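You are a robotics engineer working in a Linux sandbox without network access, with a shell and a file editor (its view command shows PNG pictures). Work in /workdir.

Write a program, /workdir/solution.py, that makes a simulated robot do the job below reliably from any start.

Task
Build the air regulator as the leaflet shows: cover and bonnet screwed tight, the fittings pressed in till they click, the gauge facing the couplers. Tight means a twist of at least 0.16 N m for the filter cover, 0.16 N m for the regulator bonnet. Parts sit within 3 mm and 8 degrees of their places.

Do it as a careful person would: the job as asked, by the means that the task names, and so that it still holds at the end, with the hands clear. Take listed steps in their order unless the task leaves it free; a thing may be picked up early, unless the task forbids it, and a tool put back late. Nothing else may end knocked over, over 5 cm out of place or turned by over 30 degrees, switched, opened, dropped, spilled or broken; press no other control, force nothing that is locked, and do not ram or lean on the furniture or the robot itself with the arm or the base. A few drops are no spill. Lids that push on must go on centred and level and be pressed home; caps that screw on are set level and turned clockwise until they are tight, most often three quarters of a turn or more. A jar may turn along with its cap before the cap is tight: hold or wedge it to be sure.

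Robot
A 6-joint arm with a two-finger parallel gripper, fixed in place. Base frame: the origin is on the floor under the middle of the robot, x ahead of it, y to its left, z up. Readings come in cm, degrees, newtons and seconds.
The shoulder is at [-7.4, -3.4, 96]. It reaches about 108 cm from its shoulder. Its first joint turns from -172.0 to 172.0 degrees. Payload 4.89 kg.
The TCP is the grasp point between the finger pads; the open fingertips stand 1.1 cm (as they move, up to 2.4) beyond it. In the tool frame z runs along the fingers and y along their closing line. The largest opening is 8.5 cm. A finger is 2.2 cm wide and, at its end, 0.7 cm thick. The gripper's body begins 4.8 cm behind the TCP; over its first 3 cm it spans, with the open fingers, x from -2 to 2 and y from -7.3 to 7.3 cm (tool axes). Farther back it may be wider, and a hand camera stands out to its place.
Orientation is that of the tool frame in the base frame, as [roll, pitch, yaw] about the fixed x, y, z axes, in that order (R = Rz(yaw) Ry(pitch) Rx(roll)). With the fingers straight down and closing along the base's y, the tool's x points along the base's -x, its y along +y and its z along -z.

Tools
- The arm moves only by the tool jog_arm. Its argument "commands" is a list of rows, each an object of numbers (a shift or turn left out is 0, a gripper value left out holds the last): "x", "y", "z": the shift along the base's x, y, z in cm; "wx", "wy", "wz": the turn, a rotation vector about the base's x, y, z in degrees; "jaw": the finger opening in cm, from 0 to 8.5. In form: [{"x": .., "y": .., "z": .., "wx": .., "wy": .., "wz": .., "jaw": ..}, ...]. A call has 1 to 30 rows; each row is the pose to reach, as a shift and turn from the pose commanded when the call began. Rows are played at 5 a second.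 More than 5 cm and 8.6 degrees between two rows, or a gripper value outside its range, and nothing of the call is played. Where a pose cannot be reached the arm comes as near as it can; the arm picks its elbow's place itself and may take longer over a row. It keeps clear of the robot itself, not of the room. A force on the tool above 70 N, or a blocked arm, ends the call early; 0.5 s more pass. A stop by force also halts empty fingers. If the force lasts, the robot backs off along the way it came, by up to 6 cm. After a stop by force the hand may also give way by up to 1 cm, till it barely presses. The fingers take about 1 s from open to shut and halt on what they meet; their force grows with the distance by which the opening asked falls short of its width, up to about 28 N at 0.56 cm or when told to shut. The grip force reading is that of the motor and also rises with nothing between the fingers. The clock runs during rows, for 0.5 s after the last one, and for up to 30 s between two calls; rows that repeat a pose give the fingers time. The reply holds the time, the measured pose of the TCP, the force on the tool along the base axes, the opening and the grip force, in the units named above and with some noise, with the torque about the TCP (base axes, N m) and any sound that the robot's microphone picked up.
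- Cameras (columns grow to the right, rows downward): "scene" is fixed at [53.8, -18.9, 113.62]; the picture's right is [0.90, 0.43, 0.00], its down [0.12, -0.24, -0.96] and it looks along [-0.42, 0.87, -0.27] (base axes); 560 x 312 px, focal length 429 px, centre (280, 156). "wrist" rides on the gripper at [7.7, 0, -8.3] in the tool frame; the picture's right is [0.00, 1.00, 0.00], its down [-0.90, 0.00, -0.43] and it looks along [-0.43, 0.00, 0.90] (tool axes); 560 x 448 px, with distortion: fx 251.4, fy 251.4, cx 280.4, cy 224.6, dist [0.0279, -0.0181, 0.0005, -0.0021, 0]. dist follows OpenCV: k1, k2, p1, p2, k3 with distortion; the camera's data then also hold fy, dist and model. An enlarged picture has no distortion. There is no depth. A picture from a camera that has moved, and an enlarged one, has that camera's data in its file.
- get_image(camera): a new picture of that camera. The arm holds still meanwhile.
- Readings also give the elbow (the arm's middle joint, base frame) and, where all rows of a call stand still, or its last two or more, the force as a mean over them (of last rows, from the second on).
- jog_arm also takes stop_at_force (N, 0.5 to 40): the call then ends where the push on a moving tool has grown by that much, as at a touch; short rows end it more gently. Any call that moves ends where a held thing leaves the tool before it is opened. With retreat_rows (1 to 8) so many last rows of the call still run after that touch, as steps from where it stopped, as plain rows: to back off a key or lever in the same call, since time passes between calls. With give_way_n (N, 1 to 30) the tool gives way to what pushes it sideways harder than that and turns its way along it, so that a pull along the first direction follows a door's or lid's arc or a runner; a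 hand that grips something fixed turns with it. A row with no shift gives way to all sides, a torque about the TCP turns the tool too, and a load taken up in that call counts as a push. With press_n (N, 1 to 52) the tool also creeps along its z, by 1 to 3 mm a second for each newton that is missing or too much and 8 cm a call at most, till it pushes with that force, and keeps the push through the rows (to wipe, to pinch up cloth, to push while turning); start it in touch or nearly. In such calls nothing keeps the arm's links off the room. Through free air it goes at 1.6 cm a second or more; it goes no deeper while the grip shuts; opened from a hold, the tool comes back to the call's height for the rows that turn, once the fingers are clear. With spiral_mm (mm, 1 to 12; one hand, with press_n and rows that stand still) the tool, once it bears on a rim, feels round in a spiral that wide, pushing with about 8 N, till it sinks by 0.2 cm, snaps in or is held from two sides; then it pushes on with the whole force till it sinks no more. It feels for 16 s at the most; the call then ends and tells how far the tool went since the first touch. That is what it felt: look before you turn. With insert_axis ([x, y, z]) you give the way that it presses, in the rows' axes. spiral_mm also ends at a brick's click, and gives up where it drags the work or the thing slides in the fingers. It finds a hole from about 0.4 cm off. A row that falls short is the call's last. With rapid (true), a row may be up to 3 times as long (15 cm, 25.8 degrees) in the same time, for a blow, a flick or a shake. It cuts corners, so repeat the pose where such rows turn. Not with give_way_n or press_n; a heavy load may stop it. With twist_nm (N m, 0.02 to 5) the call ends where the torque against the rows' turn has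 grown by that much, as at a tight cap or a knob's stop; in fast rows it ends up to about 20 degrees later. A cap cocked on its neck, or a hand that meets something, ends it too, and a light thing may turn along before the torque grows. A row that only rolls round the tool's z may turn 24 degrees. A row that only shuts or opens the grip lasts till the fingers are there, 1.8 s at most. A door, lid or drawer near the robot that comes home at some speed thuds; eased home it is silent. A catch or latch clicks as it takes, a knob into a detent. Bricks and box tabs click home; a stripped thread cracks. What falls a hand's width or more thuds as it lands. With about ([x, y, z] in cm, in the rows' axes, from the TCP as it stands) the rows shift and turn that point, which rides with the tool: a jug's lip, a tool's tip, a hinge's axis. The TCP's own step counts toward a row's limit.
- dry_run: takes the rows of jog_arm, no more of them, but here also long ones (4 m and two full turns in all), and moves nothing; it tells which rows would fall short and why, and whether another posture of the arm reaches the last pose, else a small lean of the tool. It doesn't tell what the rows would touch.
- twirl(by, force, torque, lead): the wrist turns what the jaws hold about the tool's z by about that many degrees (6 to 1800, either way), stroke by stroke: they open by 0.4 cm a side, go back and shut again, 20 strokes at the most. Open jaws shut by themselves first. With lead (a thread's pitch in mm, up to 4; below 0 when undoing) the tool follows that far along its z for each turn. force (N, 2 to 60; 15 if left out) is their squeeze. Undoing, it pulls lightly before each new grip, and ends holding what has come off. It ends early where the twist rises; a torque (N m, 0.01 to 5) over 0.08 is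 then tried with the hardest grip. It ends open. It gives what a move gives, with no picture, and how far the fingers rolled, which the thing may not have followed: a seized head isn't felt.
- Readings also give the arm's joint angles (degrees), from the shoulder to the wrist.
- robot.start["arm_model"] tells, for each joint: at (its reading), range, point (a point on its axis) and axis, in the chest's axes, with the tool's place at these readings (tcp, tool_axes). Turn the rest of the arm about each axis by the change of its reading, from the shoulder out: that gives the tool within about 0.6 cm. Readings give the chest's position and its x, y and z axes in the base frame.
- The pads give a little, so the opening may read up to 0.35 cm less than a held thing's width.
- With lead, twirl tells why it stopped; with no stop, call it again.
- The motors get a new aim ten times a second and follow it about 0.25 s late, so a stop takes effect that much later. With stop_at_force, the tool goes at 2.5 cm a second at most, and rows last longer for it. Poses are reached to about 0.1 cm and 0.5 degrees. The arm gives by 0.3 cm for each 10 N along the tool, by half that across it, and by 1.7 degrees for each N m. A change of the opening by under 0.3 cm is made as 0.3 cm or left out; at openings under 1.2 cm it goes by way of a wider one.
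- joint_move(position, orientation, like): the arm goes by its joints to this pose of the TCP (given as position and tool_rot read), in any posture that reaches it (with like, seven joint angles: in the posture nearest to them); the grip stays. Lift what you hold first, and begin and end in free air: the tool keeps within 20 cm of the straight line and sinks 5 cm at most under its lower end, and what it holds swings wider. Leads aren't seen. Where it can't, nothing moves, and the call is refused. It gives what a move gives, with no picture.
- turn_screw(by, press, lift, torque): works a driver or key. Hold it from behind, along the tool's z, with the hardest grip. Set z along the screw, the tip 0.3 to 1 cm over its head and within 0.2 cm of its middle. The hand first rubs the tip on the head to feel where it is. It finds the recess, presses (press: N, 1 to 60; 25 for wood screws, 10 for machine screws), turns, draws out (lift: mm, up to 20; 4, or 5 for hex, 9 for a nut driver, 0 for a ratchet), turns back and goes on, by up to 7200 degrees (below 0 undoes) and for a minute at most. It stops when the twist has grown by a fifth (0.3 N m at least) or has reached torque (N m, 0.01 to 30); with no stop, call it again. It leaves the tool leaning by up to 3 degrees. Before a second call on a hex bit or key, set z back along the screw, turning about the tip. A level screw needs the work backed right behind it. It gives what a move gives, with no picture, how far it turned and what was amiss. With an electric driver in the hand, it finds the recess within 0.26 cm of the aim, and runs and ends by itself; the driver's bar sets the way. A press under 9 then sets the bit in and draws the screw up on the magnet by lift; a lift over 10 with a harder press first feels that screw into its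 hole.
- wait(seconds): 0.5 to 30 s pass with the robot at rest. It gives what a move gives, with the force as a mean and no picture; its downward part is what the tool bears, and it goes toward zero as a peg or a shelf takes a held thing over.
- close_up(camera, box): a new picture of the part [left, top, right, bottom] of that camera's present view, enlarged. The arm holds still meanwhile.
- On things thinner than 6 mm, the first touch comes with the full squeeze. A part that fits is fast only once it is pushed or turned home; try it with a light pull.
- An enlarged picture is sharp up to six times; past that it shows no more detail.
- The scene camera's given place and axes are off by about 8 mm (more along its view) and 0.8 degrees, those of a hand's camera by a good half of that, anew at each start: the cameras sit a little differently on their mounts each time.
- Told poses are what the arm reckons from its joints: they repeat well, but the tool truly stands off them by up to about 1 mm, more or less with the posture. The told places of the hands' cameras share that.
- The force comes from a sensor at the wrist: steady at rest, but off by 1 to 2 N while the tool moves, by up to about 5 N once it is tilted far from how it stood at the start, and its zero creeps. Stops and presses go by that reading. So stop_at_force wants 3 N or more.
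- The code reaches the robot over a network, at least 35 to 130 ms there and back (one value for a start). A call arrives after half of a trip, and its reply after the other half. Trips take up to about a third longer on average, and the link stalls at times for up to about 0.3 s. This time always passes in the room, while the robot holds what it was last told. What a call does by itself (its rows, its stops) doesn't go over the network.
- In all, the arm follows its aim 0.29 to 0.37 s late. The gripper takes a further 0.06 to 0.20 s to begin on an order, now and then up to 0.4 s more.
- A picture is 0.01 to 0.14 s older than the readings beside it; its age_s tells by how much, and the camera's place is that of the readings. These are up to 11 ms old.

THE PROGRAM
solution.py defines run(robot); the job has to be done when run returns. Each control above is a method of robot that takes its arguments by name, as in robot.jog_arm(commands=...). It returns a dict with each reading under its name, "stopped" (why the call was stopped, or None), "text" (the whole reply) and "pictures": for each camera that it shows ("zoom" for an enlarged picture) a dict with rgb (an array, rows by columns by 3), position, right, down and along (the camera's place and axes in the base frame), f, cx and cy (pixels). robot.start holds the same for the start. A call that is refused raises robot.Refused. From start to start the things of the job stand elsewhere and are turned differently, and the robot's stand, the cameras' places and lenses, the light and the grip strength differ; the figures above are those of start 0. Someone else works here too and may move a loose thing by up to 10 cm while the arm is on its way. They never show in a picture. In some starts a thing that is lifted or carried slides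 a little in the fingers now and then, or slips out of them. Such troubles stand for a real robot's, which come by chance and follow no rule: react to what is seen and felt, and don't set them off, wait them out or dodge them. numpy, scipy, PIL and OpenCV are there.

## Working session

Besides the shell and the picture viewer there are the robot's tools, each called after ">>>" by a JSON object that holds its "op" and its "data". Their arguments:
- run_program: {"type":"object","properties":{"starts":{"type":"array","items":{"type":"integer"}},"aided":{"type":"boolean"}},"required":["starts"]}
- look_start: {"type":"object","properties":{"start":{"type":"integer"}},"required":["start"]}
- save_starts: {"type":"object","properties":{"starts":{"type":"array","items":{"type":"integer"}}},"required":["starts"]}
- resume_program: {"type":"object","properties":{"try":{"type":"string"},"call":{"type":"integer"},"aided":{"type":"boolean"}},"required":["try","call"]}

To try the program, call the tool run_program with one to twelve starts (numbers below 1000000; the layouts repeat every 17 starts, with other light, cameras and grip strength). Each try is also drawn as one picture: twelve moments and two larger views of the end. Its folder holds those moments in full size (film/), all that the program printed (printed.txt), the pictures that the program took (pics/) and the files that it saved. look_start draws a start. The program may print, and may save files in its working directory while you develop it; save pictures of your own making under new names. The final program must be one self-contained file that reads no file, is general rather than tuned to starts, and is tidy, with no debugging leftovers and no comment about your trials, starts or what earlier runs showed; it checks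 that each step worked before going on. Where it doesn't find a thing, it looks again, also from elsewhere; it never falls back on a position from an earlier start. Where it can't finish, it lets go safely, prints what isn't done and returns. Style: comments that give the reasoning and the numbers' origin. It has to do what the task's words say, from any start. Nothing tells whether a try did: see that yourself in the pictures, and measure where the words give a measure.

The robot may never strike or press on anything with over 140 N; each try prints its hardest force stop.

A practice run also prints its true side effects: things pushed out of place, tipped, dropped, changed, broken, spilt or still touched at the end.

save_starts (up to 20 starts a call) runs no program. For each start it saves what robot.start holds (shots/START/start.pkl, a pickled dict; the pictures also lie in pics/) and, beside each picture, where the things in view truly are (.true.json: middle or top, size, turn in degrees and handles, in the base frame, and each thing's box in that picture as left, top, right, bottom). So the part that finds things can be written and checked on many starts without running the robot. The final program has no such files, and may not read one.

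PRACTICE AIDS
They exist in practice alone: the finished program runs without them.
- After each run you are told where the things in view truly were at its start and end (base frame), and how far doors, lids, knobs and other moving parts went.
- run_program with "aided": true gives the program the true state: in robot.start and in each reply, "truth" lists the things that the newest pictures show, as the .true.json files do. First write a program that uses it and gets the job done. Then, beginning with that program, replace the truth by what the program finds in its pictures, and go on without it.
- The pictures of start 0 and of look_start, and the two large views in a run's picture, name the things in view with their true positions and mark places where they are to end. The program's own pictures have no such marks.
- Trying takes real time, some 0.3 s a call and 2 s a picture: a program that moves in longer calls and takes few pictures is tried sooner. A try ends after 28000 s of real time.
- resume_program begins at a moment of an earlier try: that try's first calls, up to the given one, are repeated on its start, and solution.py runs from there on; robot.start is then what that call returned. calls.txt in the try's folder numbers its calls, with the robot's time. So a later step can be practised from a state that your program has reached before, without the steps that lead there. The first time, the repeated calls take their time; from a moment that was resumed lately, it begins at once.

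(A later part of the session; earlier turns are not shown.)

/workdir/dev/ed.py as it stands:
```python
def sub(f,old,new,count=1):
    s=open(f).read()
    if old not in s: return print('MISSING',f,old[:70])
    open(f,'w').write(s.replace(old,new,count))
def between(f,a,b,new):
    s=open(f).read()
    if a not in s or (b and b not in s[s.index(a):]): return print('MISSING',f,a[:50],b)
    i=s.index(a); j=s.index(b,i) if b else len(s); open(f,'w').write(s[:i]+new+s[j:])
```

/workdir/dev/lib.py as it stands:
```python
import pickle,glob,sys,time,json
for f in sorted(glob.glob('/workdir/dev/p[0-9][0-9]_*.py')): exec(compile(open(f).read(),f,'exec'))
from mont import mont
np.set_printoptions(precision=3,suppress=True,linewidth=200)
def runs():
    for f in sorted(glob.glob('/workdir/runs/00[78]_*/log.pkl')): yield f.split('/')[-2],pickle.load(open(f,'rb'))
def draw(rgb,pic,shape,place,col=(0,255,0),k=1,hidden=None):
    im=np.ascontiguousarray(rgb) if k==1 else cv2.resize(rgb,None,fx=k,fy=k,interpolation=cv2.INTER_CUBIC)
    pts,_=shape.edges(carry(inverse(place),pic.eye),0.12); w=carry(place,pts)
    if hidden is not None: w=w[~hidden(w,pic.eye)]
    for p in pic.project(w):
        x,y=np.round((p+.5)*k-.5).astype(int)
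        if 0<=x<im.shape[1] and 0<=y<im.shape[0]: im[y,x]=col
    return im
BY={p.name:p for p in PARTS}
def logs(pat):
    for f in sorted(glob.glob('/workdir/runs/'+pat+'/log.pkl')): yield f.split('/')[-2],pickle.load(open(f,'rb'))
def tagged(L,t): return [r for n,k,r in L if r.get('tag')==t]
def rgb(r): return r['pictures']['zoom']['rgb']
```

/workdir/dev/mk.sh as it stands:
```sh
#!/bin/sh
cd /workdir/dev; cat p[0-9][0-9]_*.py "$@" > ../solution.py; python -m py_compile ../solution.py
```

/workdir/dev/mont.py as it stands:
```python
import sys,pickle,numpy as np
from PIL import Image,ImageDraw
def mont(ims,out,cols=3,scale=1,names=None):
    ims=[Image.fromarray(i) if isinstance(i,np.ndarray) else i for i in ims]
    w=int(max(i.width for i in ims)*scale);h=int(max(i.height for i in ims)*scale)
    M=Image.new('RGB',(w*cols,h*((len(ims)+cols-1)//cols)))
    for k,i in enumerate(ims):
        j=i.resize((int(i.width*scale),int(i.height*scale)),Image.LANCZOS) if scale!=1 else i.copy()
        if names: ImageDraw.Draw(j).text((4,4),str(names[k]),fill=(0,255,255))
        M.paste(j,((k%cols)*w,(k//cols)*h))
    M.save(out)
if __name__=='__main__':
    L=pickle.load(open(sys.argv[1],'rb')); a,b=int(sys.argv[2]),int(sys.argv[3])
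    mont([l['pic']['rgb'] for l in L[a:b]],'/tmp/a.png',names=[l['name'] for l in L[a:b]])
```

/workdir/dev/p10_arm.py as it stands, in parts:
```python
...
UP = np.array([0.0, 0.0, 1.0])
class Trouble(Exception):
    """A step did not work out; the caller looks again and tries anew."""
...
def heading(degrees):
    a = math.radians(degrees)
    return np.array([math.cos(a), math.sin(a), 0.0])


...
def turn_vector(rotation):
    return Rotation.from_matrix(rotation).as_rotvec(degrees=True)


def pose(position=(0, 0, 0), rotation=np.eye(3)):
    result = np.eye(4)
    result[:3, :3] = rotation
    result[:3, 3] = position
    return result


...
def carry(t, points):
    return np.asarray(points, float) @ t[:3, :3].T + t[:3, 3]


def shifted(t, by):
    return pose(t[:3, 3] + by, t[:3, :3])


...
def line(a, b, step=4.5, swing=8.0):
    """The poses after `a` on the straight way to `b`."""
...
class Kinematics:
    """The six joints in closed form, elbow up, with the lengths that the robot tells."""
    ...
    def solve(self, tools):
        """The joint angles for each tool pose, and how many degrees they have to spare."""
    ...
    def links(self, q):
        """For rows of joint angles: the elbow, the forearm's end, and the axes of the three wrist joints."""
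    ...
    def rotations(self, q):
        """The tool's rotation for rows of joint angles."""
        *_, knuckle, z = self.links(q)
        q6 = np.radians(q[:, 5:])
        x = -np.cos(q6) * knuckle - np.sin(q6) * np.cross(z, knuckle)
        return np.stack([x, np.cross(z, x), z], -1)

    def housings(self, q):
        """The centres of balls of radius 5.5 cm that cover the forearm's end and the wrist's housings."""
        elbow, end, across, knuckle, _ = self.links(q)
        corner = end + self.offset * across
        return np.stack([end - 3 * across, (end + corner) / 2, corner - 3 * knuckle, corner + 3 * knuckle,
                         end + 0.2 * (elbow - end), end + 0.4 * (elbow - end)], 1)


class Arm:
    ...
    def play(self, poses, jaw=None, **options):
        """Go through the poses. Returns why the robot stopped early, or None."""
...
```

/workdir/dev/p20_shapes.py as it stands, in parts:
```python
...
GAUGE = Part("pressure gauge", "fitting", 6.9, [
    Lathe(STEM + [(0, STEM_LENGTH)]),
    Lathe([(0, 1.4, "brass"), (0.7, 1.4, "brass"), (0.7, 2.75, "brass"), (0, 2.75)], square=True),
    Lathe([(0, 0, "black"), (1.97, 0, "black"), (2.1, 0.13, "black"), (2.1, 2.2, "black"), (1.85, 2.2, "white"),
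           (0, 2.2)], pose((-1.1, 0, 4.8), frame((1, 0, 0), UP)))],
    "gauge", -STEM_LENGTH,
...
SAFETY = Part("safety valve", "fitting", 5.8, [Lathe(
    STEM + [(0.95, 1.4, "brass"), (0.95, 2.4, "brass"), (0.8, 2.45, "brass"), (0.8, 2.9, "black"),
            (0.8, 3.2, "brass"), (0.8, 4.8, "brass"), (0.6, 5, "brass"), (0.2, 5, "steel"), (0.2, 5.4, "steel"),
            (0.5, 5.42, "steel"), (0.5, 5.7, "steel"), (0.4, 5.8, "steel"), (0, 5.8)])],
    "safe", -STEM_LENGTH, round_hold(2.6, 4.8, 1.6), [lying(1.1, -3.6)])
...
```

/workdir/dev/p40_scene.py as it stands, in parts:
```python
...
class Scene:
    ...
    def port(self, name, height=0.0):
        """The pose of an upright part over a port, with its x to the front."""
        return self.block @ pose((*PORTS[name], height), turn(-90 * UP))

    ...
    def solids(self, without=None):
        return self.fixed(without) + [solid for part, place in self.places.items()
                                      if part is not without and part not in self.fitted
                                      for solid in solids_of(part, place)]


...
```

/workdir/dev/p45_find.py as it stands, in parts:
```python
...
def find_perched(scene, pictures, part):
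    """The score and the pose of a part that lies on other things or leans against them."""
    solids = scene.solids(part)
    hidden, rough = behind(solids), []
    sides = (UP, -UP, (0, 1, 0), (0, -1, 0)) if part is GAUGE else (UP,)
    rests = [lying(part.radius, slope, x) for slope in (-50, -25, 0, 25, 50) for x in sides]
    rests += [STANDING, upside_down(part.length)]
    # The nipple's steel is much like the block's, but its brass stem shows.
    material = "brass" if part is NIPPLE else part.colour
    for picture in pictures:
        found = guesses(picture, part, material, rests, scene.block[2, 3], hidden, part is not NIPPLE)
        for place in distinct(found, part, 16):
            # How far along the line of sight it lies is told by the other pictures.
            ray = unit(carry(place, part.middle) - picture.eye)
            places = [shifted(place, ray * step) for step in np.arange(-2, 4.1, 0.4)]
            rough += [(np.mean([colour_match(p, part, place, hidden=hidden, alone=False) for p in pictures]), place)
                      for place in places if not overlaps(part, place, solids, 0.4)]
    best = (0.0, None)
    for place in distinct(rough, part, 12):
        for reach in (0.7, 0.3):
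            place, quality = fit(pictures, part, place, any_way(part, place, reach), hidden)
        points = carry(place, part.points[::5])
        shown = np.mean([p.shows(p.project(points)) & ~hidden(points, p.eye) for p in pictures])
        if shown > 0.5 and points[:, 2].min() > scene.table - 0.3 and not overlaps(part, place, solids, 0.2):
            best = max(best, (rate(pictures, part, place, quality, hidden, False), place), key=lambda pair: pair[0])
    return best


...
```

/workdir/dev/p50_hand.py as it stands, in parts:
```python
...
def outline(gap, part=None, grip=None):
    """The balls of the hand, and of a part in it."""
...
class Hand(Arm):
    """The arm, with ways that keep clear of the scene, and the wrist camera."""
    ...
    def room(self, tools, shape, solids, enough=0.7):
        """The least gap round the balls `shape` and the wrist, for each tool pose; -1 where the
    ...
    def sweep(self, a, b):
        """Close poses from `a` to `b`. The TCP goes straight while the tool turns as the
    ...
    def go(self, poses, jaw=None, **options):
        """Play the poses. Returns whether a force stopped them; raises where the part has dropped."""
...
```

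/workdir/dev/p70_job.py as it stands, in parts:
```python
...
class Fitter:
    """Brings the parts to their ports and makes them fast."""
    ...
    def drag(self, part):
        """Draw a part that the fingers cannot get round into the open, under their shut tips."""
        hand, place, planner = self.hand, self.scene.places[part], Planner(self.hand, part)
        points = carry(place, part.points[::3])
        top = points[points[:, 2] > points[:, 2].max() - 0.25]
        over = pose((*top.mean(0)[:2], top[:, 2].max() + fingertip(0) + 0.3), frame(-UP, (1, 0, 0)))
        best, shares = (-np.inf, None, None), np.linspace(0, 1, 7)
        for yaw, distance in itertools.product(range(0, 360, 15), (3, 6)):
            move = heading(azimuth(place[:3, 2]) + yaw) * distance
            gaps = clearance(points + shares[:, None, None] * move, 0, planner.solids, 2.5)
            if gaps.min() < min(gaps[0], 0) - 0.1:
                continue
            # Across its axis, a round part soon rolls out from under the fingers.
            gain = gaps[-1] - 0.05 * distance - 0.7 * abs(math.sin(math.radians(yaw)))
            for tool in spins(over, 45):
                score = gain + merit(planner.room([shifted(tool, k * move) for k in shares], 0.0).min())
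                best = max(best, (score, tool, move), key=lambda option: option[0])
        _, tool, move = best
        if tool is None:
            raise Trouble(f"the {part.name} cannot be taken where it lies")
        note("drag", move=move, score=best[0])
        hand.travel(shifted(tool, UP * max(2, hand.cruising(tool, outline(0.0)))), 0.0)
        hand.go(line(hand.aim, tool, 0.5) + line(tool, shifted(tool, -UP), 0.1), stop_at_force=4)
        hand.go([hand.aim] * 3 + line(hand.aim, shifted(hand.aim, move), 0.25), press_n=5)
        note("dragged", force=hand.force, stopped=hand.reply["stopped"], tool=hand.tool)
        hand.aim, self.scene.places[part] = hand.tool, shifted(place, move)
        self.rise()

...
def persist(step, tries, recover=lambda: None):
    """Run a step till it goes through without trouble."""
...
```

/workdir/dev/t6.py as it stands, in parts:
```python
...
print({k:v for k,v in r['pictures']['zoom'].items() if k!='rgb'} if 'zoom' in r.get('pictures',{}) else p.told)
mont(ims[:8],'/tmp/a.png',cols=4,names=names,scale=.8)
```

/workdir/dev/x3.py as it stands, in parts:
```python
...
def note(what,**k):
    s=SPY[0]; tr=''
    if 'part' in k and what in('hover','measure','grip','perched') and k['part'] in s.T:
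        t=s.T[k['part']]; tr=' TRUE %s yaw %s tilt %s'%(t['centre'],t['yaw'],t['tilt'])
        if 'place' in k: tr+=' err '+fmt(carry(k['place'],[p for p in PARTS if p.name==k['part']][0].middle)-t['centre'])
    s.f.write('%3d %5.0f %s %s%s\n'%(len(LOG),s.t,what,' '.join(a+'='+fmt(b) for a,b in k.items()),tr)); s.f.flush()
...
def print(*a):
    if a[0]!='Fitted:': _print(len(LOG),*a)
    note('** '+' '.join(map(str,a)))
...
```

```bash
cd /workdir; cat > dev/n.sh <<'E'
#!/bin/sh
sed -E 's/stopped=stopped in row ([0-9]+)[^=]* ([a-z]+=)/S\1 \2/; s/part=//; s/ +/ /g' | cut -c1-${1:-170}
E
chmod +x dev/n.sh; dev/n.sh < runs/018_start24/notes.txt; cd dev; cat > /tmp/b.py <<'E'
hand.last_seen=scene.port('safe')[:3,3]
persist(functools.partial(fitter.install,SAFETY),4,fitter.put_back)
E
python rs.py 016_start20 6 /tmp/b.py
```

```text
 16 587 plan safety valve picks=0 score=-inf lean=None bite=None place=@[57.65, 12.81, 75.14] z[-0.95, -0.32, -0.06]
 16 587 detour score=-inf width=None lean=None
 16 587 drag move=[5.99, 0.37, 0.0] score=1.96
 19 605 dragged force=[-3.8, -2.1, 4.7] stopped=None tool=@[61.68, 12.51, 78.22] z[0.0, -0.0, -1.0]
 24 612 plan safety valve picks=20 score=2.16 lean=50 bite=1.32 place=@[63.43, 13.12, 75.14] z[-0.95, -0.32, -0.06]
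 26 621 hover safety valve score=0.84 distance=0.07 angle=0.03 place=@[63.37, 13.13, 75.14] z[-0.95, -0.32, -0.06] TRUE [60.7, 12.2, 74.9] yaw -89.0 tilt 94 err [-0.08, 0
 29 627 closed gap=1.56 width=1.60 force=[-0.7, -0.6, 1.5]
 32 634 block q=0.63 shift=[-0.0, -0.04, 0.0] turn=0.19
 33 634 grip safety valve q=0.90 n=189 TRUE [53.0, 16.9, 83.8] yaw -173.0 tilt 1
 33 634 slid tip=[-0.01, -0.0, 0.01] angle=0.00
 35 639 lowered safety valve S15 height=-0.22 force=[-1.7, 0.5, 0.3]
 36 642 firmer stopped=None height=-0.74 force=[-1.5, 0.8, 6.5]
 43 650 block q=0.80 shift=[0.01, 0.04, 0.0] turn=0.19
 43 650 measure safety valve q=0.70 score=0.78 off=[-0.07, -0.02, -0.72] tilt=1.09 yaw=-159.94 TRUE [53.0, 16.9, 78.9] yaw -173.0 tilt 1
 46 658 pushed safety valve S17 heard=None force=[-0.8, -0.1, 1.9] height=7.13
 49 666 HEARD sound=snap
 49 666 pushed safety valve S25 heard=snap force=[-1.7, -0.4, 1.9] height=6.73
```

>>> {"op": "resume_program", "data": {"try": "016_start20", "call": 209, "aided": true}}

```text
start 20: the program ran to its end; ended at 738 s after 79 calls; force stops 0; side effects: none; picture: runs/019_start20/film.png
truly, at the start (base frame, cm): filter element middle [28.1, 97.2, 76.0], turned -69.0 degrees; valve plunger middle [36.6, 45.0, 76.5], turned -98.0 degrees; coil spring middle [37.8, 77.4, 75.5], turned 7.0 degrees; hose nipple middle [10.7, 66.1, 74.9], turned 21.0 degrees; red coupler middle [20.3, 89.1, 75.1], turned -117.0 degrees; yellow coupler middle [42.7, 63.6, 75.1], turned -116.0 degrees; blue coupler middle [49.6, 66.1, 75.1], turned 88.0 degrees; safety valve middle [66.5, 50.5, 74.9], turned -24.0 degrees; pressure gauge middle [53.6, 48.1, 75.1], turned 90.0 degrees; filter cover middle [29.5, 78.7, 76.1],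 turned 49.0 degrees; regulator bonnet middle [47.2, 56.3, 75.9], turned -20.0 degrees; wooden stand middle [43.5, 47.0, 75.1], turned -45.0 degrees; cylinder liner middle [75.7, 22.6, 76.5], turned -45.0 degrees
truly, at the end (base frame, cm): hose nipple middle [10.7, 66.1, 74.9], turned 21.0 degrees; red coupler middle [20.3, 89.1, 75.1], turned -117.0 degrees; yellow coupler middle [42.7, 63.6, 75.1], turned -116.0 degrees; blue coupler middle [49.6, 66.1, 75.1], turned 88.0 degrees; safety valve middle [32.1, 56.0, 78.3], turned -55.0 degrees; pressure gauge middle [35.3, 60.3, 78.9], turned -47.0 degrees; filter cover middle [25.7, 70.5, 79.5], turned 151.0 degrees; regulator bonnet middle [30.5, 65.4, 80.0], turned -20.0 degrees; regulator block middle [28.8, 64.1, 75.9], turned -47.0 degrees; wooden stand middle [43.5, 47.0, 75.1], turned -45.0 degrees; wooden stand middle [11.7, 78.8, 75.1], turned -45.0 degrees; leaflet middle [55.1, 81.1, 87.3], turned -45.0 degrees
cpu 53 calls 79
```

```bash
cd /workdir; dev/n.sh 200 < runs/019_start20/notes.txt | grep -v "block q"
```

```text
 20 588 measure safety valve q=0.11 score=0.25 off=[-0.22, -0.4, -1.01] tilt=0.60 yaw=-0.01 TRUE [28.9, 57.9, 77.7] yaw -101.0 tilt 94
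 20 588 perched safety valve score=0.68 place=@[31.37, 56.51, 77.88] z[-0.86, 0.51, -0.07] TRUE [28.9, 57.9, 77.7] yaw -101.0 tilt 94 err [-0.03, 0.08, -0.01]
 24 603 plan safety valve picks=4 score=-inf lean=None bite=None place=@[31.38, 56.57, 77.74] z[-0.86, 0.5, -0.06]
 24 603 detour score=-inf width=None lean=None
 24 603 drag move=[-5.81, -1.52, 0.0] score=2.87
 27 623 dragged force=[-0.3, -0.2, -0.1] stopped=None tool=@[23.82, 56.17, 78.33] z[0.0, 0.0, -1.0]
 40 641 measure safety valve q=0.10 score=0.22 off=[-0.27, -0.42, -0.51] tilt=0.14 yaw=-0.00 TRUE [28.4, 57.9, 77.7] yaw 41.0 tilt 94
 40 641 perched safety valve score=0.68 place=@[30.78, 56.39, 77.83] z[-0.84, 0.53, -0.06] TRUE [28.4, 57.9, 77.7] yaw 41.0 tilt 94 err [-0.07, 0.03, -0.05]
 44 652 plan safety valve picks=128 score=-inf lean=None bite=None place=@[30.82, 56.39, 77.89] z[-0.85, 0.53, -0.07]
 44 652 detour score=-inf width=None lean=None
 44 652 drag move=[-6.0, 0.21, 0.0] score=3.01
 47 677 dragged force=[-0.3, -0.1, 0.3] stopped=None tool=@[23.19, 57.74, 78.8] z[0.0, -0.0, -1.0]
 56 691 plan safety valve picks=172 score=2.69 lean=-20 bite=1.85 place=@[20.69, 51.7, 75.14] z[-0.11, 0.99, -0.06]
 58 699 hover safety valve score=0.79 distance=0.06 angle=0.10 place=@[20.67, 51.65, 75.14] z[-0.11, 0.99, -0.06] TRUE [20.4, 54.5, 74.9] yaw 160.0 tilt 94 err [-0.05, 0.03, 0.06]
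 61 705 closed gap=1.56 width=1.60 force=[-0.2, 0.4, 0.1]
 65 710 grip safety valve q=0.87 n=118 TRUE [32.0, 56.0, 83.7] yaw -56.0 tilt 0
 65 710 slid tip=[-0.02, 0.0, 0.03] angle=0.00
 67 715 lowered safety valve S14 height=-0.11 force=[-0.4, 1.5, -4.3]
 68 717 firmer stopped=None height=-0.75 force=[1.0, 2.2, 1.1]
 75 728 measure safety valve q=0.57 score=0.69 off=[-0.02, -0.0, -0.76] tilt=0.49 yaw=-89.93 TRUE [32.1, 56.0, 78.9] yaw -55.0 tilt 0
 78 737 HEARD sound=snap
 78 737 pushed safety valve S21 heard=snap force=[-0.5, -0.6, 2.2] height=6.79
```

```bash
cd /workdir/dev; python - <<'E'
from ed import *
f='p70_job.py'
sub('p45_find.py','''    sides = (UP, -UP, (0, 1, 0), (0, -1, 0)) if part is GAUGE else (UP,)''','''    sides = (-UP, UP, (0, 1, 0), (0, -1, 0)) if part is GAUGE else (-UP,)''')
sub(f,'''        hand.go([hand.aim] * 3 + line(hand.aim, shifted(hand.aim, move), 0.25), press_n=5)
''','''        pressed = shifted(hand.aim, -UP * 0.17)  # the arm's give turns this into 5 N
        hand.go([pressed] * 2 + line(pressed, shifted(pressed, move), 0.25), stop_at_force=15)
''')
sub(f,"hand.aim, self.scene.places[part] = hand.tool, shifted(place, move)","self.scene.places[part] = shifted(place, (hand.tool - tool)[:3, 3] * (1, 1, 0))")
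E
cat > x5.py <<'E'

_set_in=Fitter.set_in; _aim=Fitter.aim_at_port; DONE=set(); RNG=[None]
def set_in(self,planner):
    hand=self.hand; part=hand.held
    if RNG[0] is None: RNG[0]=np.random.default_rng(int(abs(self.scene.block[0,3])*1000))
    rng=RNG[0]
    if part not in DONE:
        DONE.add(part); u=rng.random()
        if u<0.45:
            _aim(self,planner); move=heading(rng.uniform(0,360))*rng.uniform(0,4)
            goal=shifted(hand.aim,move)
            if hand.room([goal],outline(hand.width+1.5,part,hand.grip),self.scene.solids(part))[0]>0.2: hand.go([goal]*2)
            hand.play([hand.aim]*3,hand.width+1.5); hand.held=None; hand.last_seen=carry(hand.tool@hand.grip,part.middle)
            raise Trouble('TEST drop of the '+part.name)
        if u<0.8:
            off=heading(rng.uniform(0,360))*rng.uniform(0.2,0.4); note('TEST offset',off=off)
            def aim(s,p):
                Fitter.aim_at_port=_aim; return shifted(_aim(s,p),off)
            Fitter.aim_at_port=aim
    return _set_in(self,planner)
Fitter.set_in=set_in
E
./mk.sh x3.py x5.py
```

```text
(no output)
```

>>> {"op": "run_program", "data": {"starts": [26,27,28,29], "aided": true}}

```text
start 26: the program ran to its end; ended at 987 s after 412 calls; force stops 0; side effects: none; picture: runs/020_start26/film.png
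truly, at the start (base frame, cm): filter element middle [17.7, 80.2, 76.0], turned -97.0 degrees; valve plunger middle [52.3, 45.3, 76.5], turned -38.0 degrees; coil spring middle [37.4, 74.1, 75.5], turned 52.0 degrees; hose nipple middle [30.5, 81.7, 74.9], turned -104.0 degrees; red coupler middle [8.4, 64.9, 75.1], turned 130.0 degrees; yellow coupler middle [26.9, 41.7, 75.1], turned 18.0 degrees; blue coupler middle [18.4, 49.3, 75.1], turned 47.0 degrees; safety valve middle [14.9, 55.9, 74.9], turned 131.0 degrees; pressure gauge middle [35.0, 38.6, 75.1], turned 157.0 degrees; filter cover middle [30.1, 71.5, 76.1], turned 165.0 degrees; regulator bonnet middle [44.5, 44.7, 75.9], turned 138.0 degrees; wooden stand middle [43.6, 33.9, 75.1], turned -62.0 degrees; regulator block middle [29.0, 57.3, 75.9], turned -45.0 degrees
truly, at the end (base frame, cm): hose nipple middle [21.0, 60.8, 77.9], turned 161.0 degrees; red coupler middle [23.9, 57.9, 78.0], turned 169.0 degrees; yellow coupler middle [26.8, 55.0, 78.0], turned -171.0 degrees; blue coupler middle [29.7, 52.1, 78.0], turned 66.0 degrees; safety valve middle [32.5, 49.2, 78.3], turned -41.0 degrees; pressure gauge middle [35.5, 53.5, 78.9], turned -45.0 degrees; filter cover middle [25.7, 63.5, 79.5], turned 173.0 degrees; regulator bonnet middle [30.6, 58.5, 80.0], turned -51.0 degrees; regulator block middle [29.0, 57.2, 75.9], turned -45.0 degrees; wooden stand middle [43.6, 33.9, 75.1], turned -62.0 degrees; leaflet middle [56.8, 80.1, 87.3], turned -45.0 degrees; wooden stand middle [11.7, 71.8, 75.1], turned -45.0 degrees
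64 Trouble: TEST drop of the filter cover
294 Trouble: TEST drop of the blue coupler
412 The regulator is built.
cpu 146 calls 412

start 27: the program ran to its end; ended at 960 s after 404 calls; force stops 0; side effects: none; picture: runs/020_start27/film.png
truly, at the start (base frame, cm): filter element middle [34.6, 63.8, 76.0], turned 121.0 degrees; valve plunger middle [65.7, 41.9, 76.5], turned -22.0 degrees; coil spring middle [37.4, 72.5, 75.5], turned 109.0 degrees; hose nipple middle [31.2, 77.4, 74.9], turned 48.0 degrees; red coupler middle [10.6, 49.9, 75.1], turned -167.0 degrees; yellow coupler middle [21.8, 47.5, 75.1], turned -158.0 degrees; blue coupler middle [23.7, 40.5, 75.1], turned -173.0 degrees; safety valve middle [25.1, 36.8, 74.9], turned 145.0 degrees; pressure gauge middle [42.0, 57.6, 75.1], turned -169.0 degrees; filter cover middle [16.1, 56.1, 76.1], turned -120.0 degrees; regulator bonnet middle [52.7, 47.0, 75.9], turned -116.0 degrees; wooden stand middle [43.5, 40.0, 75.1], turned -45.0 degrees; cylinder liner middle [75.7, 15.6, 76.5], turned -45.0 degrees; valve plate middle [84.9, 9.9, 74.5], turned -48.0 degrees
truly, at the end (base frame, cm): hose nipple middle [21.0, 60.9, 77.9], turned 168.0 degrees; red coupler middle [10.6, 49.9, 75.1], turned -167.0 degrees; yellow coupler middle [26.8, 55.1, 78.1], turned 71.0 degrees; blue coupler middle [29.7, 52.2, 78.0], turned -85.0 degrees; safety valve middle [32.6, 49.3, 78.3], turned -66.0 degrees; pressure gauge middle [35.6, 53.7, 78.9], turned -45.0 degrees; filter cover middle [25.7, 63.6, 79.5], turned -130.0 degrees; regulator bonnet middle [30.6, 58.6, 80.0], turned -112.0 degrees; regulator block middle [29.0, 57.3, 75.9], turned -45.0 degrees; wooden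 stand middle [11.7, 71.8, 75.1], turned -45.0 degrees; wooden stand middle [43.5, 40.0, 75.1], turned -45.0 degrees; leaflet middle [53.0, 80.8, 87.3], turned -49.0 degrees
95 Trouble: TEST drop of the valve plunger
313 Trouble: TEST drop of the blue coupler
360 Trouble: TEST drop of the yellow coupler
398 Trouble: stopped on the way: fell short
399 Trouble: stopped on the way: fell short
400 Trouble: stopped on the way: fell short
401 Trouble: stopped on the way: fell short
402 Trouble: stopped on the way: fell short
403 Trouble: stopped on the way: fell short
404 Trouble: stopped on the way: fell short
404 Stopped: stopped on the way: fell short
404 Not done: yellow coupler, red coupler
cpu 173 calls 404

start 28: the program ran to its end; ended at 1206 s after 494 calls; force stops 0; side effects: none; picture: runs/020_start28/film.png
truly, at the start (base frame, cm): filter element middle [3.5, 77.1, 76.0], turned 85.0 degrees; valve plunger middle [28.8, 79.9, 76.5], turned 136.0 degrees; coil spring middle [44.0, 60.9, 75.5], turned 55.0 degrees; hose nipple middle [9.3, 91.8, 74.9], turned 84.0 degrees; red coupler middle [5.7, 56.7, 75.1], turned 22.0 degrees; yellow coupler middle [39.4, 66.5, 75.1], turned -28.0 degrees; blue coupler middle [52.3, 37.6, 75.1], turned -96.0 degrees; safety valve middle [22.6, 40.3, 74.9], turned -36.0 degrees; pressure gauge middle [17.1, 60.1, 75.1], turned 65.0 degrees; filter cover middle [-0.8, 61.7, 76.1], turned -179.0 degrees; regulator bonnet middle [60.4, 65.4, 75.9], turned -27.0 degrees; regulator block middle [29.0, 64.3, 75.9], turned -45.0 degrees; wooden stand middle [11.7, 78.8, 75.1], turned -45.0 degrees
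truly, at the end (base frame, cm): hose nipple middle [20.9, 67.9, 77.9], turned 147.0 degrees; red coupler middle [23.8, 65.1, 78.0], turned 176.0 degrees; yellow coupler middle [26.7, 62.2, 78.0], turned -84.0 degrees; blue coupler middle [29.6, 59.3, 78.0], turned 177.0 degrees; safety valve middle [32.5, 56.4, 78.3], turned 179.0 degrees; pressure gauge middle [35.5, 60.8, 78.9], turned -44.0 degrees; filter cover middle [25.6, 70.6, 79.5], turned -13.0 degrees; regulator bonnet middle [30.6, 65.7, 80.0], turned -2.0 degrees; wooden stand middle [43.5, 47.0, 75.1], turned -45.0 degrees; regulator block middle [28.9, 64.4, 75.9], turned -45.0 degrees; leaflet middle [40.3, 90.1, 87.3], turned -47.0 degrees; wooden stand middle [11.7, 78.8, 75.1], turned -45.0 degrees
96 Trouble: TEST drop of the valve plunger
154 Trouble: TEST drop of the coil spring
392 Trouble: TEST drop of the yellow coupler
404 Trouble: the yellow coupler cannot be taken where it lies
494 The regulator is built.
cpu 232 calls 494

start 29: the program ran to its end; ended at 1629 s after 660 calls; force stops 0; side effects: none; picture: runs/020_start29/film.png
truly, at the start (base frame, cm): filter element middle [36.0, 72.9, 76.0], turned -107.0 degrees; valve plunger middle [36.0, 34.0, 76.5], turned -14.0 degrees; coil spring middle [33.5, 26.2, 75.5], turned 19.0 degrees; red coupler middle [18.5, 55.9, 75.1], turned -39.0 degrees; yellow coupler middle [40.8, 61.9, 75.1], turned 117.0 degrees; blue coupler middle [56.0, 54.4, 75.1], turned 124.0 degrees; safety valve middle [60.0, 34.5, 74.9], turned 126.0 degrees; pressure gauge middle [51.4, 23.4, 75.1], turned 101.0 degrees; filter cover middle [23.5, 41.4, 76.1], turned -16.0 degrees; regulator bonnet middle [66.8, 46.1, 75.9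], turned -27.0 degrees; wooden stand middle [47.0, 36.4, 75.1], turned -45.0 degrees
truly, at the end (base frame, cm): hose nipple middle [24.6, 57.4, 77.9], turned 166.0 degrees; red coupler middle [27.5, 54.5, 78.0], turned -150.0 degrees; yellow coupler middle [30.4, 51.6, 78.0], turned -53.0 degrees; blue coupler middle [33.3, 48.7, 78.0], turned 51.0 degrees; safety valve middle [36.2, 45.7, 78.3], turned -46.0 degrees; pressure gauge middle [39.1, 50.1, 78.9], turned -45.0 degrees; filter cover middle [29.3, 60.1, 79.5], turned -79.0 degrees; regulator bonnet middle [34.2, 55.1, 80.0], turned 129.0 degrees; wooden stand middle [47.0, 36.4, 75.1], turned -45.0 degrees; regulator block middle [32.6, 53.8, 75.9], turned -45.0 degrees; leaflet middle [54.2, 79.5, 87.3], turned -44.0 degrees; wooden stand middle [15.2, 68.2, 75.1], turned -45.0 degrees
111 Trouble: the coil spring is no longer where it was
134 Trouble: TEST drop of the coil spring
206 Trouble: TEST drop of the regulator bonnet
358 Trouble: TEST drop of the blue coupler
437 Trouble: the blue coupler does not come to lie well
517 Trouble: the blue coupler does not come to lie well
660 The regulator is built.
cpu 421 calls 660
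```

```bash
cd /workdir; sed -n '/TEST drop of the yellow/,$p' runs/020_start27/notes.txt | dev/n.sh 150 | grep -v "block q" | head -24; python - <<'E'
import pickle,numpy as np
L=pickle.load(open('runs/020_start27/log2.pkl','rb'))['log']
for i in (394,395,396,397,398):
    n,k,r=L[i]; c=k.get('commands',[]); print(i+1,n,{a:b for a,b in k.items() if a!='commands'},len(c),c[-1] if c else '');print('   ',' | '.join(x for x in r['text'].split('\n') if not x.startswith(('chest','elbow','joints allow')))[:600])
E
```

```text
360 854 ** Trouble: TEST drop of the yellow coupler 
368 866 measure yellow coupler q=0.19 score=0.29 off=[0.51, 0.13, -2.0] tilt=3.64 yaw=-0.03 TRUE [25.0, 58.6, 79.4] yaw 113.0 tilt 0
368 866 perched yellow coupler score=0.68 place=@[25.09, 58.47, 76.8] z[0.0, 0.01, 1.0] TRUE [25.0, 58.6, 79.4] yaw 113.0 tilt 0 err [0.09, -0.1, -0.0
372 881 plan yellow coupler picks=382 score=-inf lean=None bite=None place=@[25.05, 58.5, 76.79] z[0.01, 0.0, 1.0]
372 881 detour score=-inf width=None lean=None
372 881 drag move=[-5.04, -3.26, 0.0] score=3.19
375 911 dragged force=[1.1, 0.7, 0.0] stopped=None tool=@[20.13, 55.29, 84.18] z[0.0, 0.01, -1.0]
384 925 plan yellow coupler picks=259 score=1.85 lean=20 bite=1.32 place=@[16.25, 51.45, 75.11] z[0.74, 0.68, 0.0]
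386 934 hover yellow coupler score=0.93 distance=0.05 angle=0.34 place=@[16.28, 51.48, 75.11] z[0.73, 0.68, 0.0] TRUE [18.1, 53.3, 75.1] yaw 133.0 til
389 940 closed gap=2.16 width=2.20 force=[1.9, -0.5, 1.1]
393 944 grip yellow coupler q=0.88 n=207 TRUE [26.8, 55.0, 84.8] yaw 69.0 tilt 1
393 944 slid tip=[-0.01, -0.0, 0.02] angle=0.00
395 950 lowered yellow coupler stopped=None height=-0.93 force=[-1.4, -1.0, 0.1]
398 954 ** Trouble: stopped on the way: fell short 
399 955 ** Trouble: stopped on the way: fell short 
400 956 ** Trouble: stopped on the way: fell short 
401 957 ** Trouble: stopped on the way: fell short 
402 958 ** Trouble: stopped on the way: fell short 
403 959 ** Trouble: stopped on the way: fell short 
404 960 ** Trouble: stopped on the way: fell short 
404 960 ** Stopped: stopped on the way: fell short 
404 960 ** Not done: yellow coupler, red coupler 
395 jog_arm {'stop_at_force': 4} 19 {'x': 0.0, 'y': 0.0, 'z': -6.3383, 'wx': 0.0, 'wy': 0.0, 'wz': 0.0}
    time: 949.9 | position: [25.14, 55.17, 81.17] | tool_rot: [179.4, 69.8, 174.2] | wrist_force: [-1.4, -1.0, 0.1] | wrist_torque: [0.02, -0.05, 0.25] | finger_gap: 2.16 | grip_force: 26.3 | joint angles: [80.0, 48.9, 0.0, 110.2, 172.1, 159.3, 76.4]
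396 jog_arm {} 3 {'x': 0.0, 'y': 0.0, 'z': 0.0, 'wx': 0.0, 'wy': 0.0, 'wz': 0.0, 'jaw': 2.9000000000000004}
    time: 951.4 | position: [25.14, 55.17, 81.17] | tool_rot: [179.4, 69.8, 174.2] | wrist_force: [-1.4, -0.9, 0.6] | mean force: [-1.34, -0.95, 0.55] | wrist_torque: [0.0, -0.06, 0.22] | finger_gap: 2.88 | grip_force: 0.1 | joint angles: [80.0, 48.9, 0.0, 110.2, 172.1, 159.3, 76.4]
397 jog_arm {} 6 {'x': 0.0, 'y': 0.0, 'z': 5.316, 'wx': 0.0, 'wy': 0.0, 'wz': 0.0}
    time: 953.2 | position: [25.14, 55.11, 85.79] | tool_rot: [179.4, 69.8, 174.2] | wrist_force: [-1.2, -0.8, -0.5] | wrist_torque: [-0.01, -0.19, 0.19] | finger_gap: 2.88 | grip_force: 0.1 | joint angles: [80.0, 42.8, 0.0, 111.4, 167.1, 159.2, 76.4] | out of reach, approached as far as the arm can: row 6 (row 6: the arm would meet the robot's body; short by 0.7 cm and 0.0 degrees)
398 jog_arm {} 1 {'x': 0.0, 'y': 0.0, 'z': 0.9807, 'wx': 0.0, 'wy': 0.0, 'wz': 0.0}
    time: 954.1 | position: [25.15, 55.1, 85.88] | tool_rot: [179.4, 69.8, 174.2] | wrist_force: [-1.5, -0.6, -0.4] | wrist_torque: [-0.03, -0.2, 0.17] | finger_gap: 2.88 | grip_force: 0.1 | joint angles: [80.0, 42.6, 0.0, 111.4, 167.0, 159.3, 76.4] | out of reach, approached as far as the arm can: row 1 (row 1: the arm would meet the robot's body; short by 0.9 cm and 0.0 degrees)
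399 jog_arm {} 1 {'x': 0.0, 'y': 0.0, 'z': 1.526, 'wx': 0.0, 'wy': 0.0, 'wz': 0.0}
    time: 955.1 | position: [25.15, 55.1, 85.88] | tool_rot: [179.4, 69.8, 174.2] | wrist_force: [-1.4, -0.4, -0.3] | wrist_torque: [-0.04, -0.18, 0.14] | finger_gap: 2.88 | grip_force: 0.0 | joint angles: [80.0, 42.7, 0.0, 111.4, 167.0, 159.3, 76.4] | out of reach, approached as far as the arm can: row 1 (row 1: the arm would meet the robot's body; short by 1.5 cm and 0.0 degrees)
```

```bash
cd /workdir; sed -n '/TEST drop of the blue/,/Fitted: blue/p' runs/020_start29/notes.txt | dev/n.sh 190 | grep -E "perched|drag |hover|Trouble" | cut -c1-175| head -24;  grep -h -A6 "TEST offset" runs/020_*/notes.txt | grep -E "TEST|lowered|spiral" | dev/n.sh 70 | sed -E 's/^ ?[0-9]+ [0-9]+ //; s/force.*//' | tr '\n' ' ' | sed 's/TEST offset/\n/g'
```

```text
358 898 ** Trouble: TEST drop of the blue coupler 
366 909 perched blue coupler score=0.77 place=@[32.15, 50.53, 77.85] z[0.98, 0.21, 0.02] TRUE [34.6, 51.1, 77.9] yaw 103.0 tilt 90 err [0.09, -0.02, -0.01]
370 925 drag move=[-2.93, -0.64, 0.0] score=0.59
387 962 perched blue coupler score=0.77 place=@[31.75, 50.59, 77.8] z[0.98, 0.21, 0.02] TRUE [34.2, 51.1, 77.9] yaw 102.0 tilt 90 err [0.1, 0.03, -0.04]
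391 978 drag move=[-2.68, -1.36, 0.0] score=0.40
408 1016 perched blue coupler score=0.77 place=@[31.51, 50.47, 77.77] z[0.97, 0.22, 0.03] TRUE [33.9, 51.1, 77.9] yaw 103.0 tilt 90 err [0.15, -0.06, -0.06]
412 1032 drag move=[-2.92, -0.67, 0.0] score=0.78
429 1068 perched blue coupler score=0.79 place=@[31.03, 50.35, 77.75] z[0.97, 0.22, 0.03] TRUE [33.5, 50.9, 77.9] yaw 104.0 tilt 90 err [0.07, 0.02, -0.08]
433 1082 drag move=[-2.92, -0.67, 0.0] score=0.93
437 1104 ** Trouble: the blue coupler does not come to lie well 
449 1117 perched blue coupler score=0.79 place=@[30.58, 50.25, 77.79] z[0.98, 0.22, 0.01] TRUE [33.0, 50.8, 77.9] yaw 103.0 tilt 90 err [0.12, 0.03, -0.07]
453 1133 drag move=[-4.4, -4.08, 0.0] score=0.97
469 1170 perched blue coupler score=0.79 place=@[30.24, 49.85, 77.81] z[0.97, 0.24, 0.02] TRUE [32.7, 50.5, 77.9] yaw 104.0 tilt 90 err [0.07, -0.04, -0.05]
473 1189 drag move=[-4.33, -4.15, 0.0] score=1.40
489 1229 perched blue coupler score=0.78 place=@[29.76, 49.55, 77.79] z[0.98, 0.22, 0.02] TRUE [32.2, 50.1, 77.9] yaw 103.0 tilt 90 err [0.1, 0.01, -0.07]
493 1247 drag move=[-4.41, -4.07, 0.0] score=1.88
509 1288 perched blue coupler score=0.74 place=@[29.51, 49.3, 77.81] z[0.98, 0.22, 0.02] TRUE [32.0, 49.9, 77.9] yaw 103.0 tilt 90 err [0.04, -0.04, -0.05]
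513 1306 drag move=[-4.41, -4.07, 0.0] score=2.19
517 1334 ** Trouble: the blue coupler does not come to lie well 
529 1350 perched blue coupler score=0.75 place=@[28.42, 50.04, 77.86] z[0.99, 0.16, 0.01] TRUE [30.9, 50.5, 77.9] yaw 100.0 tilt 90 err [0.09, -0.05, -0.02]
535 1388 hover blue coupler score=0.85 distance=0.07 angle=0.65 place=@[28.36, 49.99, 77.9] z[0.99, 0.17, -0.0] TRUE [30.9, 50.5, 77.9] yaw 100.0 tilt 90 err [0.02, -0.07, 0.0
550 1418 hover blue coupler score=0.84 distance=0.05 angle=0.60 place=@[13.53, 48.46, 75.16] z[0.94, 0.34, 0.0] TRUE [15.9, 49.4, 75.1] yaw 110.0 tilt 90 err [0.07, -0.06, 0.0

 off=[0.32, -0.23, 0.0] lowered filter element S12 height=0.99  spiral height=-0.02  
 off=[0.2, 0.12, 0.0] lowered valve plunger S13 height=0.79  
 off=[-0.1, -0.35, 0.0] lowered regulator bonnet S30 height=0.97  spiral height=0.41  
 off=[0.26, -0.09, 0.0] lowered pressure gauge S13 height=0.07  spiral height=-1.21  
 off=[-0.14, 0.24, 0.0] lowered safety valve S14 height=-0.20  
 off=[0.19, -0.32, 0.0] lowered red coupler S13 height=0.04  spiral height=-0.15  
 off=[0.06, 0.31, 0.0] lowered filter cover S30 height=0.83  
 off=[0.01, -0.36, 0.0] lowered coil spring S10 height=3.39  spiral height=1.21  
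 off=[0.19, 0.16, 0.0] lowered filter element S13 height=0.90  spiral height=-0.02  
 off=[-0.28, 0.0, 0.0] lowered filter cover S2 height=0.70  
 off=[0.21, -0.29, 0.0] lowered pressure gauge S13 height=0.05  spiral height=-0.24  
 off=[0.26, -0.1, 0.0] lowered hose nipple S14 height=-0.04  spiral height=-1.37  
 off=[-0.09, 0.27, 0.0] lowered blue coupler S15 height=-0.15  
 off=[0.21, -0.03, 0.0] lowered red coupler S13 height=-0.03  
 off=[-0.15, 0.25, 0.0] lowered filter element S13 height=1.01  spiral height=0.01  
 off=[-0.16, -0.13, 0.0] lowered valve plunger S12 height=1.05  spiral height=-1.60  
 off=[0.26, -0.1, 0.0] lowered safety valve S14 height=-0.07  
 off=[-0.2, 0.11, 0.0] lowered yellow coupler S17 height=-0.21  
 off=[-0.04, 0.26, 0.0] lowered red coupler S14 height=-0.03  
```

```bash
cd /workdir; python - <<'E'
import pickle,numpy as np
L=pickle.load(open('runs/020_start29/log2.pkl','rb'))['log']
for i in (371,372,454,455):
    n,k,r=L[i]; c=k.get('commands',[]); print(i+1,n,{a:b for a,b in k.items() if a!='commands'},len(c),r['position'],r['wrist_force'],str(r['stopped'])[:30])
E
cd dev; cat > /tmp/t.py <<'E'

def run(robot):
    import pickle
    hand=Hand(robot); K=hand.kinematics; rng=np.random.default_rng(0); out=[]
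    def fk(q):
        q=np.array([q],float); e,end,ac,kn,z=K.links(q); R=K.rotations(q)[0]
        return pose((end+K.offset*ac+K.knuckle*kn+K.hand*z)[0],R)
    for n in range(900):
        q=[rng.uniform(20,90),rng.uniform(10,45),rng.uniform(70,135),rng.uniform(60,230),rng.choice([rng.uniform(130,168),rng.uniform(12,168)]),rng.uniform(-170,170)]
        t=fk(q)
        if t[2,2]>0.1 or t[2,3]<70: continue
        qs,sp=K.solve([t])
        if sp[0]<2 or np.abs(qs[0]-q).max()>1: continue
        rows=hand.sweep(hand.aim,t); rows=[rows[int(k)] for k in np.linspace(len(rows)/10,len(rows)-1,10)]
        rows=[dict(zip(("x","y","z","wx","wy","wz"),map(float,[*(p[:3,3]-hand.aim[:3,3]),*turn_vector(p[:3,:3]@hand.aim[:3,:3].T)]))) for p in rows]
        try: r=robot.dry_run(commands=rows); out.append((q,t,r['text']))
        except robot.Refused as e: out.append((q,t,'REF '+str(e)))
    pickle.dump((out,robot.start['arm_model']),open('dry.pkl','wb')); print(len(out))
E
./mk.sh /tmp/t.py
```

```text
372 jog_arm {'stop_at_force': 4} 14 [35.58, 51.26, 81.39] [-0.1, 0.7, 0.7] stopped in row 10: the force o
373 jog_arm {'stop_at_force': 15} 14 [32.67, 50.63, 81.21] [0.4, 0.1, 0.5] None
455 jog_arm {'stop_at_force': 4} 14 [33.95, 51.03, 81.39] [0.4, 0.2, 0.3] stopped in row 9: the force on
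456 jog_arm {'stop_at_force': 15} 27 [29.55, 46.96, 81.18] [0.6, -0.1, -0.3] None
```

>>> {"op": "run_program", "data": {"starts": [27], "aided": true}}

```text
start 27: the program ran to its end; ended at 53 s after 767 calls; force stops 0; side effects: none; picture: runs/021_start27/film.png
truly, at the start (base frame, cm): filter element middle [34.6, 63.8, 76.0], turned 121.0 degrees; valve plunger middle [65.7, 41.9, 76.5], turned -22.0 degrees; coil spring middle [37.4, 72.5, 75.5], turned 109.0 degrees; hose nipple middle [31.2, 77.4, 74.9], turned 48.0 degrees; red coupler middle [10.6, 49.9, 75.1], turned -167.0 degrees; yellow coupler middle [21.8, 47.5, 75.1], turned -158.0 degrees; blue coupler middle [23.7, 40.5, 75.1], turned -173.0 degrees; safety valve middle [25.1, 36.8, 74.9], turned 145.0 degrees; pressure gauge middle [42.0, 57.6, 75.1], turned -169.0 degrees; filter cover middle [16.1, 56.1, 76.1], turned -120.0 degrees; regulator bonnet middle [52.7, 47.0, 75.9], turned -116.0 degrees; wooden stand middle [43.5, 40.0, 75.1], turned -45.0 degrees; cylinder liner middle [75.7, 15.6, 76.5], turned -45.0 degrees; valve plate middle [84.9, 9.9, 74.5], turned -48.0 degrees
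truly, at the end (base frame, cm): filter element middle [34.6, 63.8, 76.0], turned 121.0 degrees; valve plunger middle [65.7, 41.9, 76.5], turned -22.0 degrees; coil spring middle [37.4, 72.5, 75.5], turned 109.0 degrees; hose nipple middle [31.2, 77.4, 74.9], turned 48.0 degrees; red coupler middle [10.6, 49.9, 75.1], turned -167.0 degrees; yellow coupler middle [21.8, 47.5, 75.1], turned -158.0 degrees; blue coupler middle [23.7, 40.5, 75.1], turned -173.0 degrees; safety valve middle [25.1, 36.8, 74.9], turned 145.0 degrees; pressure gauge middle [42.0, 57.6, 75.1], turned -169.0 degrees; filter cover middle [16.1, 56.1, 76.1], turned -120.0 degrees; regulator bonnet middle [52.7, 47.0, 75.9], turned -116.0 degrees; wooden stand middle [43.5, 40.0, 75.1], turned -45.0 degrees; cylinder liner middle [75.7, 15.6, 76.5], turned -45.0 degrees; valve plate middle [84.9, 9.9, 74.5], turned -48.0 degrees
767
```

```bash
cd /workdir/dev; cat > e13.py <<'E'
from lib import *
import re,collections
out,model=pickle.load(open('../runs/021_start27/dry.pkl','rb'))
st=pickle.load(open('../runs/020_start27/log2.pkl','rb'))['start']; K=Kinematics(st)
print(collections.Counter(re.sub(r'[-0-9.]+','#',t)[:170] for q,p,t in out).most_common(6))
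rows=[]
for q,p,t in out:
    if t.startswith('REF'): continue
    bad=bool(re.search(r'row 10\b',t)) and 'body' in t
    if re.search(r'row 10\b',t) and not bad: continue
    q=np.array([q]); e,end,ac,kn,z=K.links(q)
    H=K.housings(q)[0]; B=outline(4.0); B=B[B[:,2]>-15]; P=carry(p,B[:,:3])
    d=np.linalg.norm(P[:,None]-H[None],axis=-1)-B[:,3:]
    rows.append((bad,*q[0],*d.min(0)))
R=np.array(rows); bad=R[:,0]>0; print(len(R),bad.sum())
m=R[:,[7,11,12]].min(1)
for r,mm in sorted(zip(R[bad].tolist(),m[bad]),key=lambda x:-x[1])[:22]: print(np.round(r[1:],0),round(mm,1))
print('good by m',np.histogram(m[~bad],[0,4,5,6,7,8,9,10,12,15,50])[0]); print('bad by m ',np.histogram(m[bad],[0,4,5,6,7,8,9,10,12,15,50])[0])
E
python e13.py
```

```text
[('every row is in reach', 597), ("would fall short: row #, # (row #: the arm would meet the robot's body; short by # cm and # degrees; no clear posture reaches the last pose from here; it does with the to", 31), ('would fall short: row # (row #: joint # at its end (# is at the shoulder); short by # cm and # degrees; another posture of the arm reaches the last pose)', 30), ("would fall short: row # (row #: the arm would meet the robot's body; short by # cm and # degrees; no clear posture reaches the last pose from here; it does with the tool ", 27), ('would fall short: row #, # (row #: joint # at its end (# is at the shoulder); short by # cm and # degrees; another posture of the arm reaches the last pose)', 17), ('would fall short: row #, #, # (row #: joint # at its end (# is at the shoulder); short by # cm and # degrees; another posture of the arm reaches the last pose)', 10)]
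733 33
[  24.   29.  134.   82.  111. -113.   14.   10.   12.    8.   17.   23.] 14.2
[  79.   15.   79.  172.  138. -145.    8.    8.   12.    8.   15.   22.] 8.4
[  58.   40.  118.  229.  143. -165.    8.    7.   12.    8.    8.   13.] 8.0
[ 88.  25. 134. 126. 136. -89.   8.   8.  12.   8.  16.  23.] 7.7
[ 78.  34.  99. 120. 147.  42.   7.   7.  12.   8.  14.  22.] 6.6
[ 25.  32. 123. 122. 147.  54.   7.   7.  12.   8.  14.  22.] 6.5
[ 31.  27.  75. 115. 153. -92.   7.   7.  12.   8.  14.  21.] 6.5
[ 31.  40. 123. 127. 148.  61.   6.   7.  12.   8.  14.  22.] 6.4
[  61.   24.  128.  154.  149. -112.    6.    7.   12.    8.   14.   22.] 6.4
[  66.   26.  103.  166.  148. -119.    6.    7.   12.    8.   14.   21.] 6.3
[ 28.  27.  72. 129. 149.  60.   6.   7.  12.   8.  14.  22.] 6.2
[  22.   45.   89.  138.  151. -153.    6.    7.   12.    8.   14.   22.] 6.2
[  34.   25.   99.  169.  149. -132.    6.    7.   12.    8.   13.   20.] 6.2
[ 53.  36. 116.  93. 152.  78.   6.   7.  12.   8.  13.  20.] 6.1
[  22.   44.   90.   99.  150. -123.    6.    7.   12.    8.   13.   21.] 6.0
[ 36.  33.  77. 167. 152.  76.   6.   7.  12.   8.  13.  20.] 6.0
[  45.   44.   79.  206.  151. -108.    6.    7.   12.    8.    9.   13.] 6.0
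[ 68.  43. 111.  98. 151.  72.   6.   7.  12.   8.  13.  20.] 6.0
[ 40.  43.  83. 192. 150.  61.   6.   7.  12.   8.  11.  17.] 6.0
[ 59.  34. 103. 205. 155. -92.   6.   7.  12.   8.   7.  11.] 5.9
[  72.   17.  126.  204.  152. -148.    6.    7.   12.    8.   10.   15.] 5.8
[ 40.  36.  93. 160. 151.  57.   6.   7.  12.   8.  13.  21.] 5.8
good by m [ 56  58  57  59  61  59  52  36  56 206]
bad by m  [ 1  2 13 13  1  2  0  0  1  0]
```

```bash
cd /workdir/dev; cat > e13.py <<'E'
from lib import *
import re,collections
out,model=pickle.load(open('../runs/021_start27/dry.pkl','rb'))
st=pickle.load(open('../runs/020_start27/log2.pkl','rb'))['start']; K=Kinematics(st)
rows=[]
for q,p,t in out:
    if t.startswith('REF'): continue
    m=re.search(r'short: row ([0-9, ]+)',t); last=bool(m) and '10' in m.group(1)
    bad=last and 'body' in t
    if last and not bad: continue
    rows.append((bad,*q))
R=np.array(rows); bad=R[:,0]>0; print(len(R),bad.sum())
import matplotlib; matplotlib.use('Agg'); import matplotlib.pyplot as plt
f,a=plt.subplots(1,2,figsize=(12,4.2))
for ax,i in zip(a,(6,4)):
    ax.scatter(R[~bad,i],R[~bad,5],s=8,c='g'); ax.scatter(R[bad,i],R[bad,5],s=14,c='r'); ax.set_xlabel('q%d'%i); ax.grid()
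plt.tight_layout(); plt.savefig('/tmp/a.png',dpi=80); print(K.limits)
E
rm -f /tmp/a.png; python e13.py
```

```text
695 93Traceback (most recent call last):
  File "/workdir/dev/e13.py", line 13, in <module>
    import matplotlib; matplotlib.use('Agg'); import matplotlib.pyplot as plt
    ^^^^^^^^^^^^^^^^^
ModuleNotFoundError: No module named 'matplotlib'
```

View /tmp/a.png

```text
The path /tmp/a.png does not exist. Please provide a valid path.
```

```bash
cd /workdir/dev; sed -i '/matplotlib/,$d' e13.py; cat >> e13.py <<'E'
for r in sorted(R[bad].tolist(),key=lambda r:r[5])[:14]: print(np.round(r[1:]).astype(int))
for lo in range(-180,180,30):
    s=(R[:,6]>=lo)&(R[:,6]<lo+30)&(R[:,5]>120)
    print(lo,'bad',np.sort(R[s&bad,5]).astype(int)[:5],'good',np.sort(R[s&~bad,5]).astype(int)[-5:])
print(K.limits.tolist())
E
python e13.py
```

```text
695 93
[ 65  12  98 195  17 -46]
[ 82  23 135 202  23 136]
[ 72  15  74 138  25  31]
[ 87  14  99 112  26   9]
[ 68  23 118 229  27 121]
[ 88  32 124 191  28  33]
[  86   33   76  150   30 -143]
[  77   12  112  204   37 -170]
[ 90  15  73 131  38  -4]
[ 80  19  79 174  38 139]
[ 79  16 131 192  39 -21]
[ 79  18  78 193  39  24]
[ 82  14 115 180  42 -20]
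[ 85  33  84 210  44  38]
-180 bad [142 150 160 160] good [130 134 137 139]
-150 bad [138 149 149 151 151] good [143 144 144 145 146]
-120 bad [148 148 150 152 152] good [142 144 145 146 147]
-90 bad [136 163] good [154 155 157 158 160]
-60 bad [] good [162 162 162 163 163]
-30 bad [] good [156 161 162 162 163]
0 bad [155 163 163] good [161 162 162 163 163]
30 bad [146 147 150 154 154] good [144 146 146 148 149]
60 bad [147 148 150 151 151] good [147 147 151 151 154]
90 bad [157 159 161 162 162] good [153 153 156 156 159]
120 bad [] good [161 161 162 162 163]
150 bad [] good [158 160 161 162 162]
[[-170.0, 170.0], [-95.0, 112.0], [2.0, 164.0], [-66.0, 273.0], [-170.0, 170.0], [-175.0, 175.0]]
```

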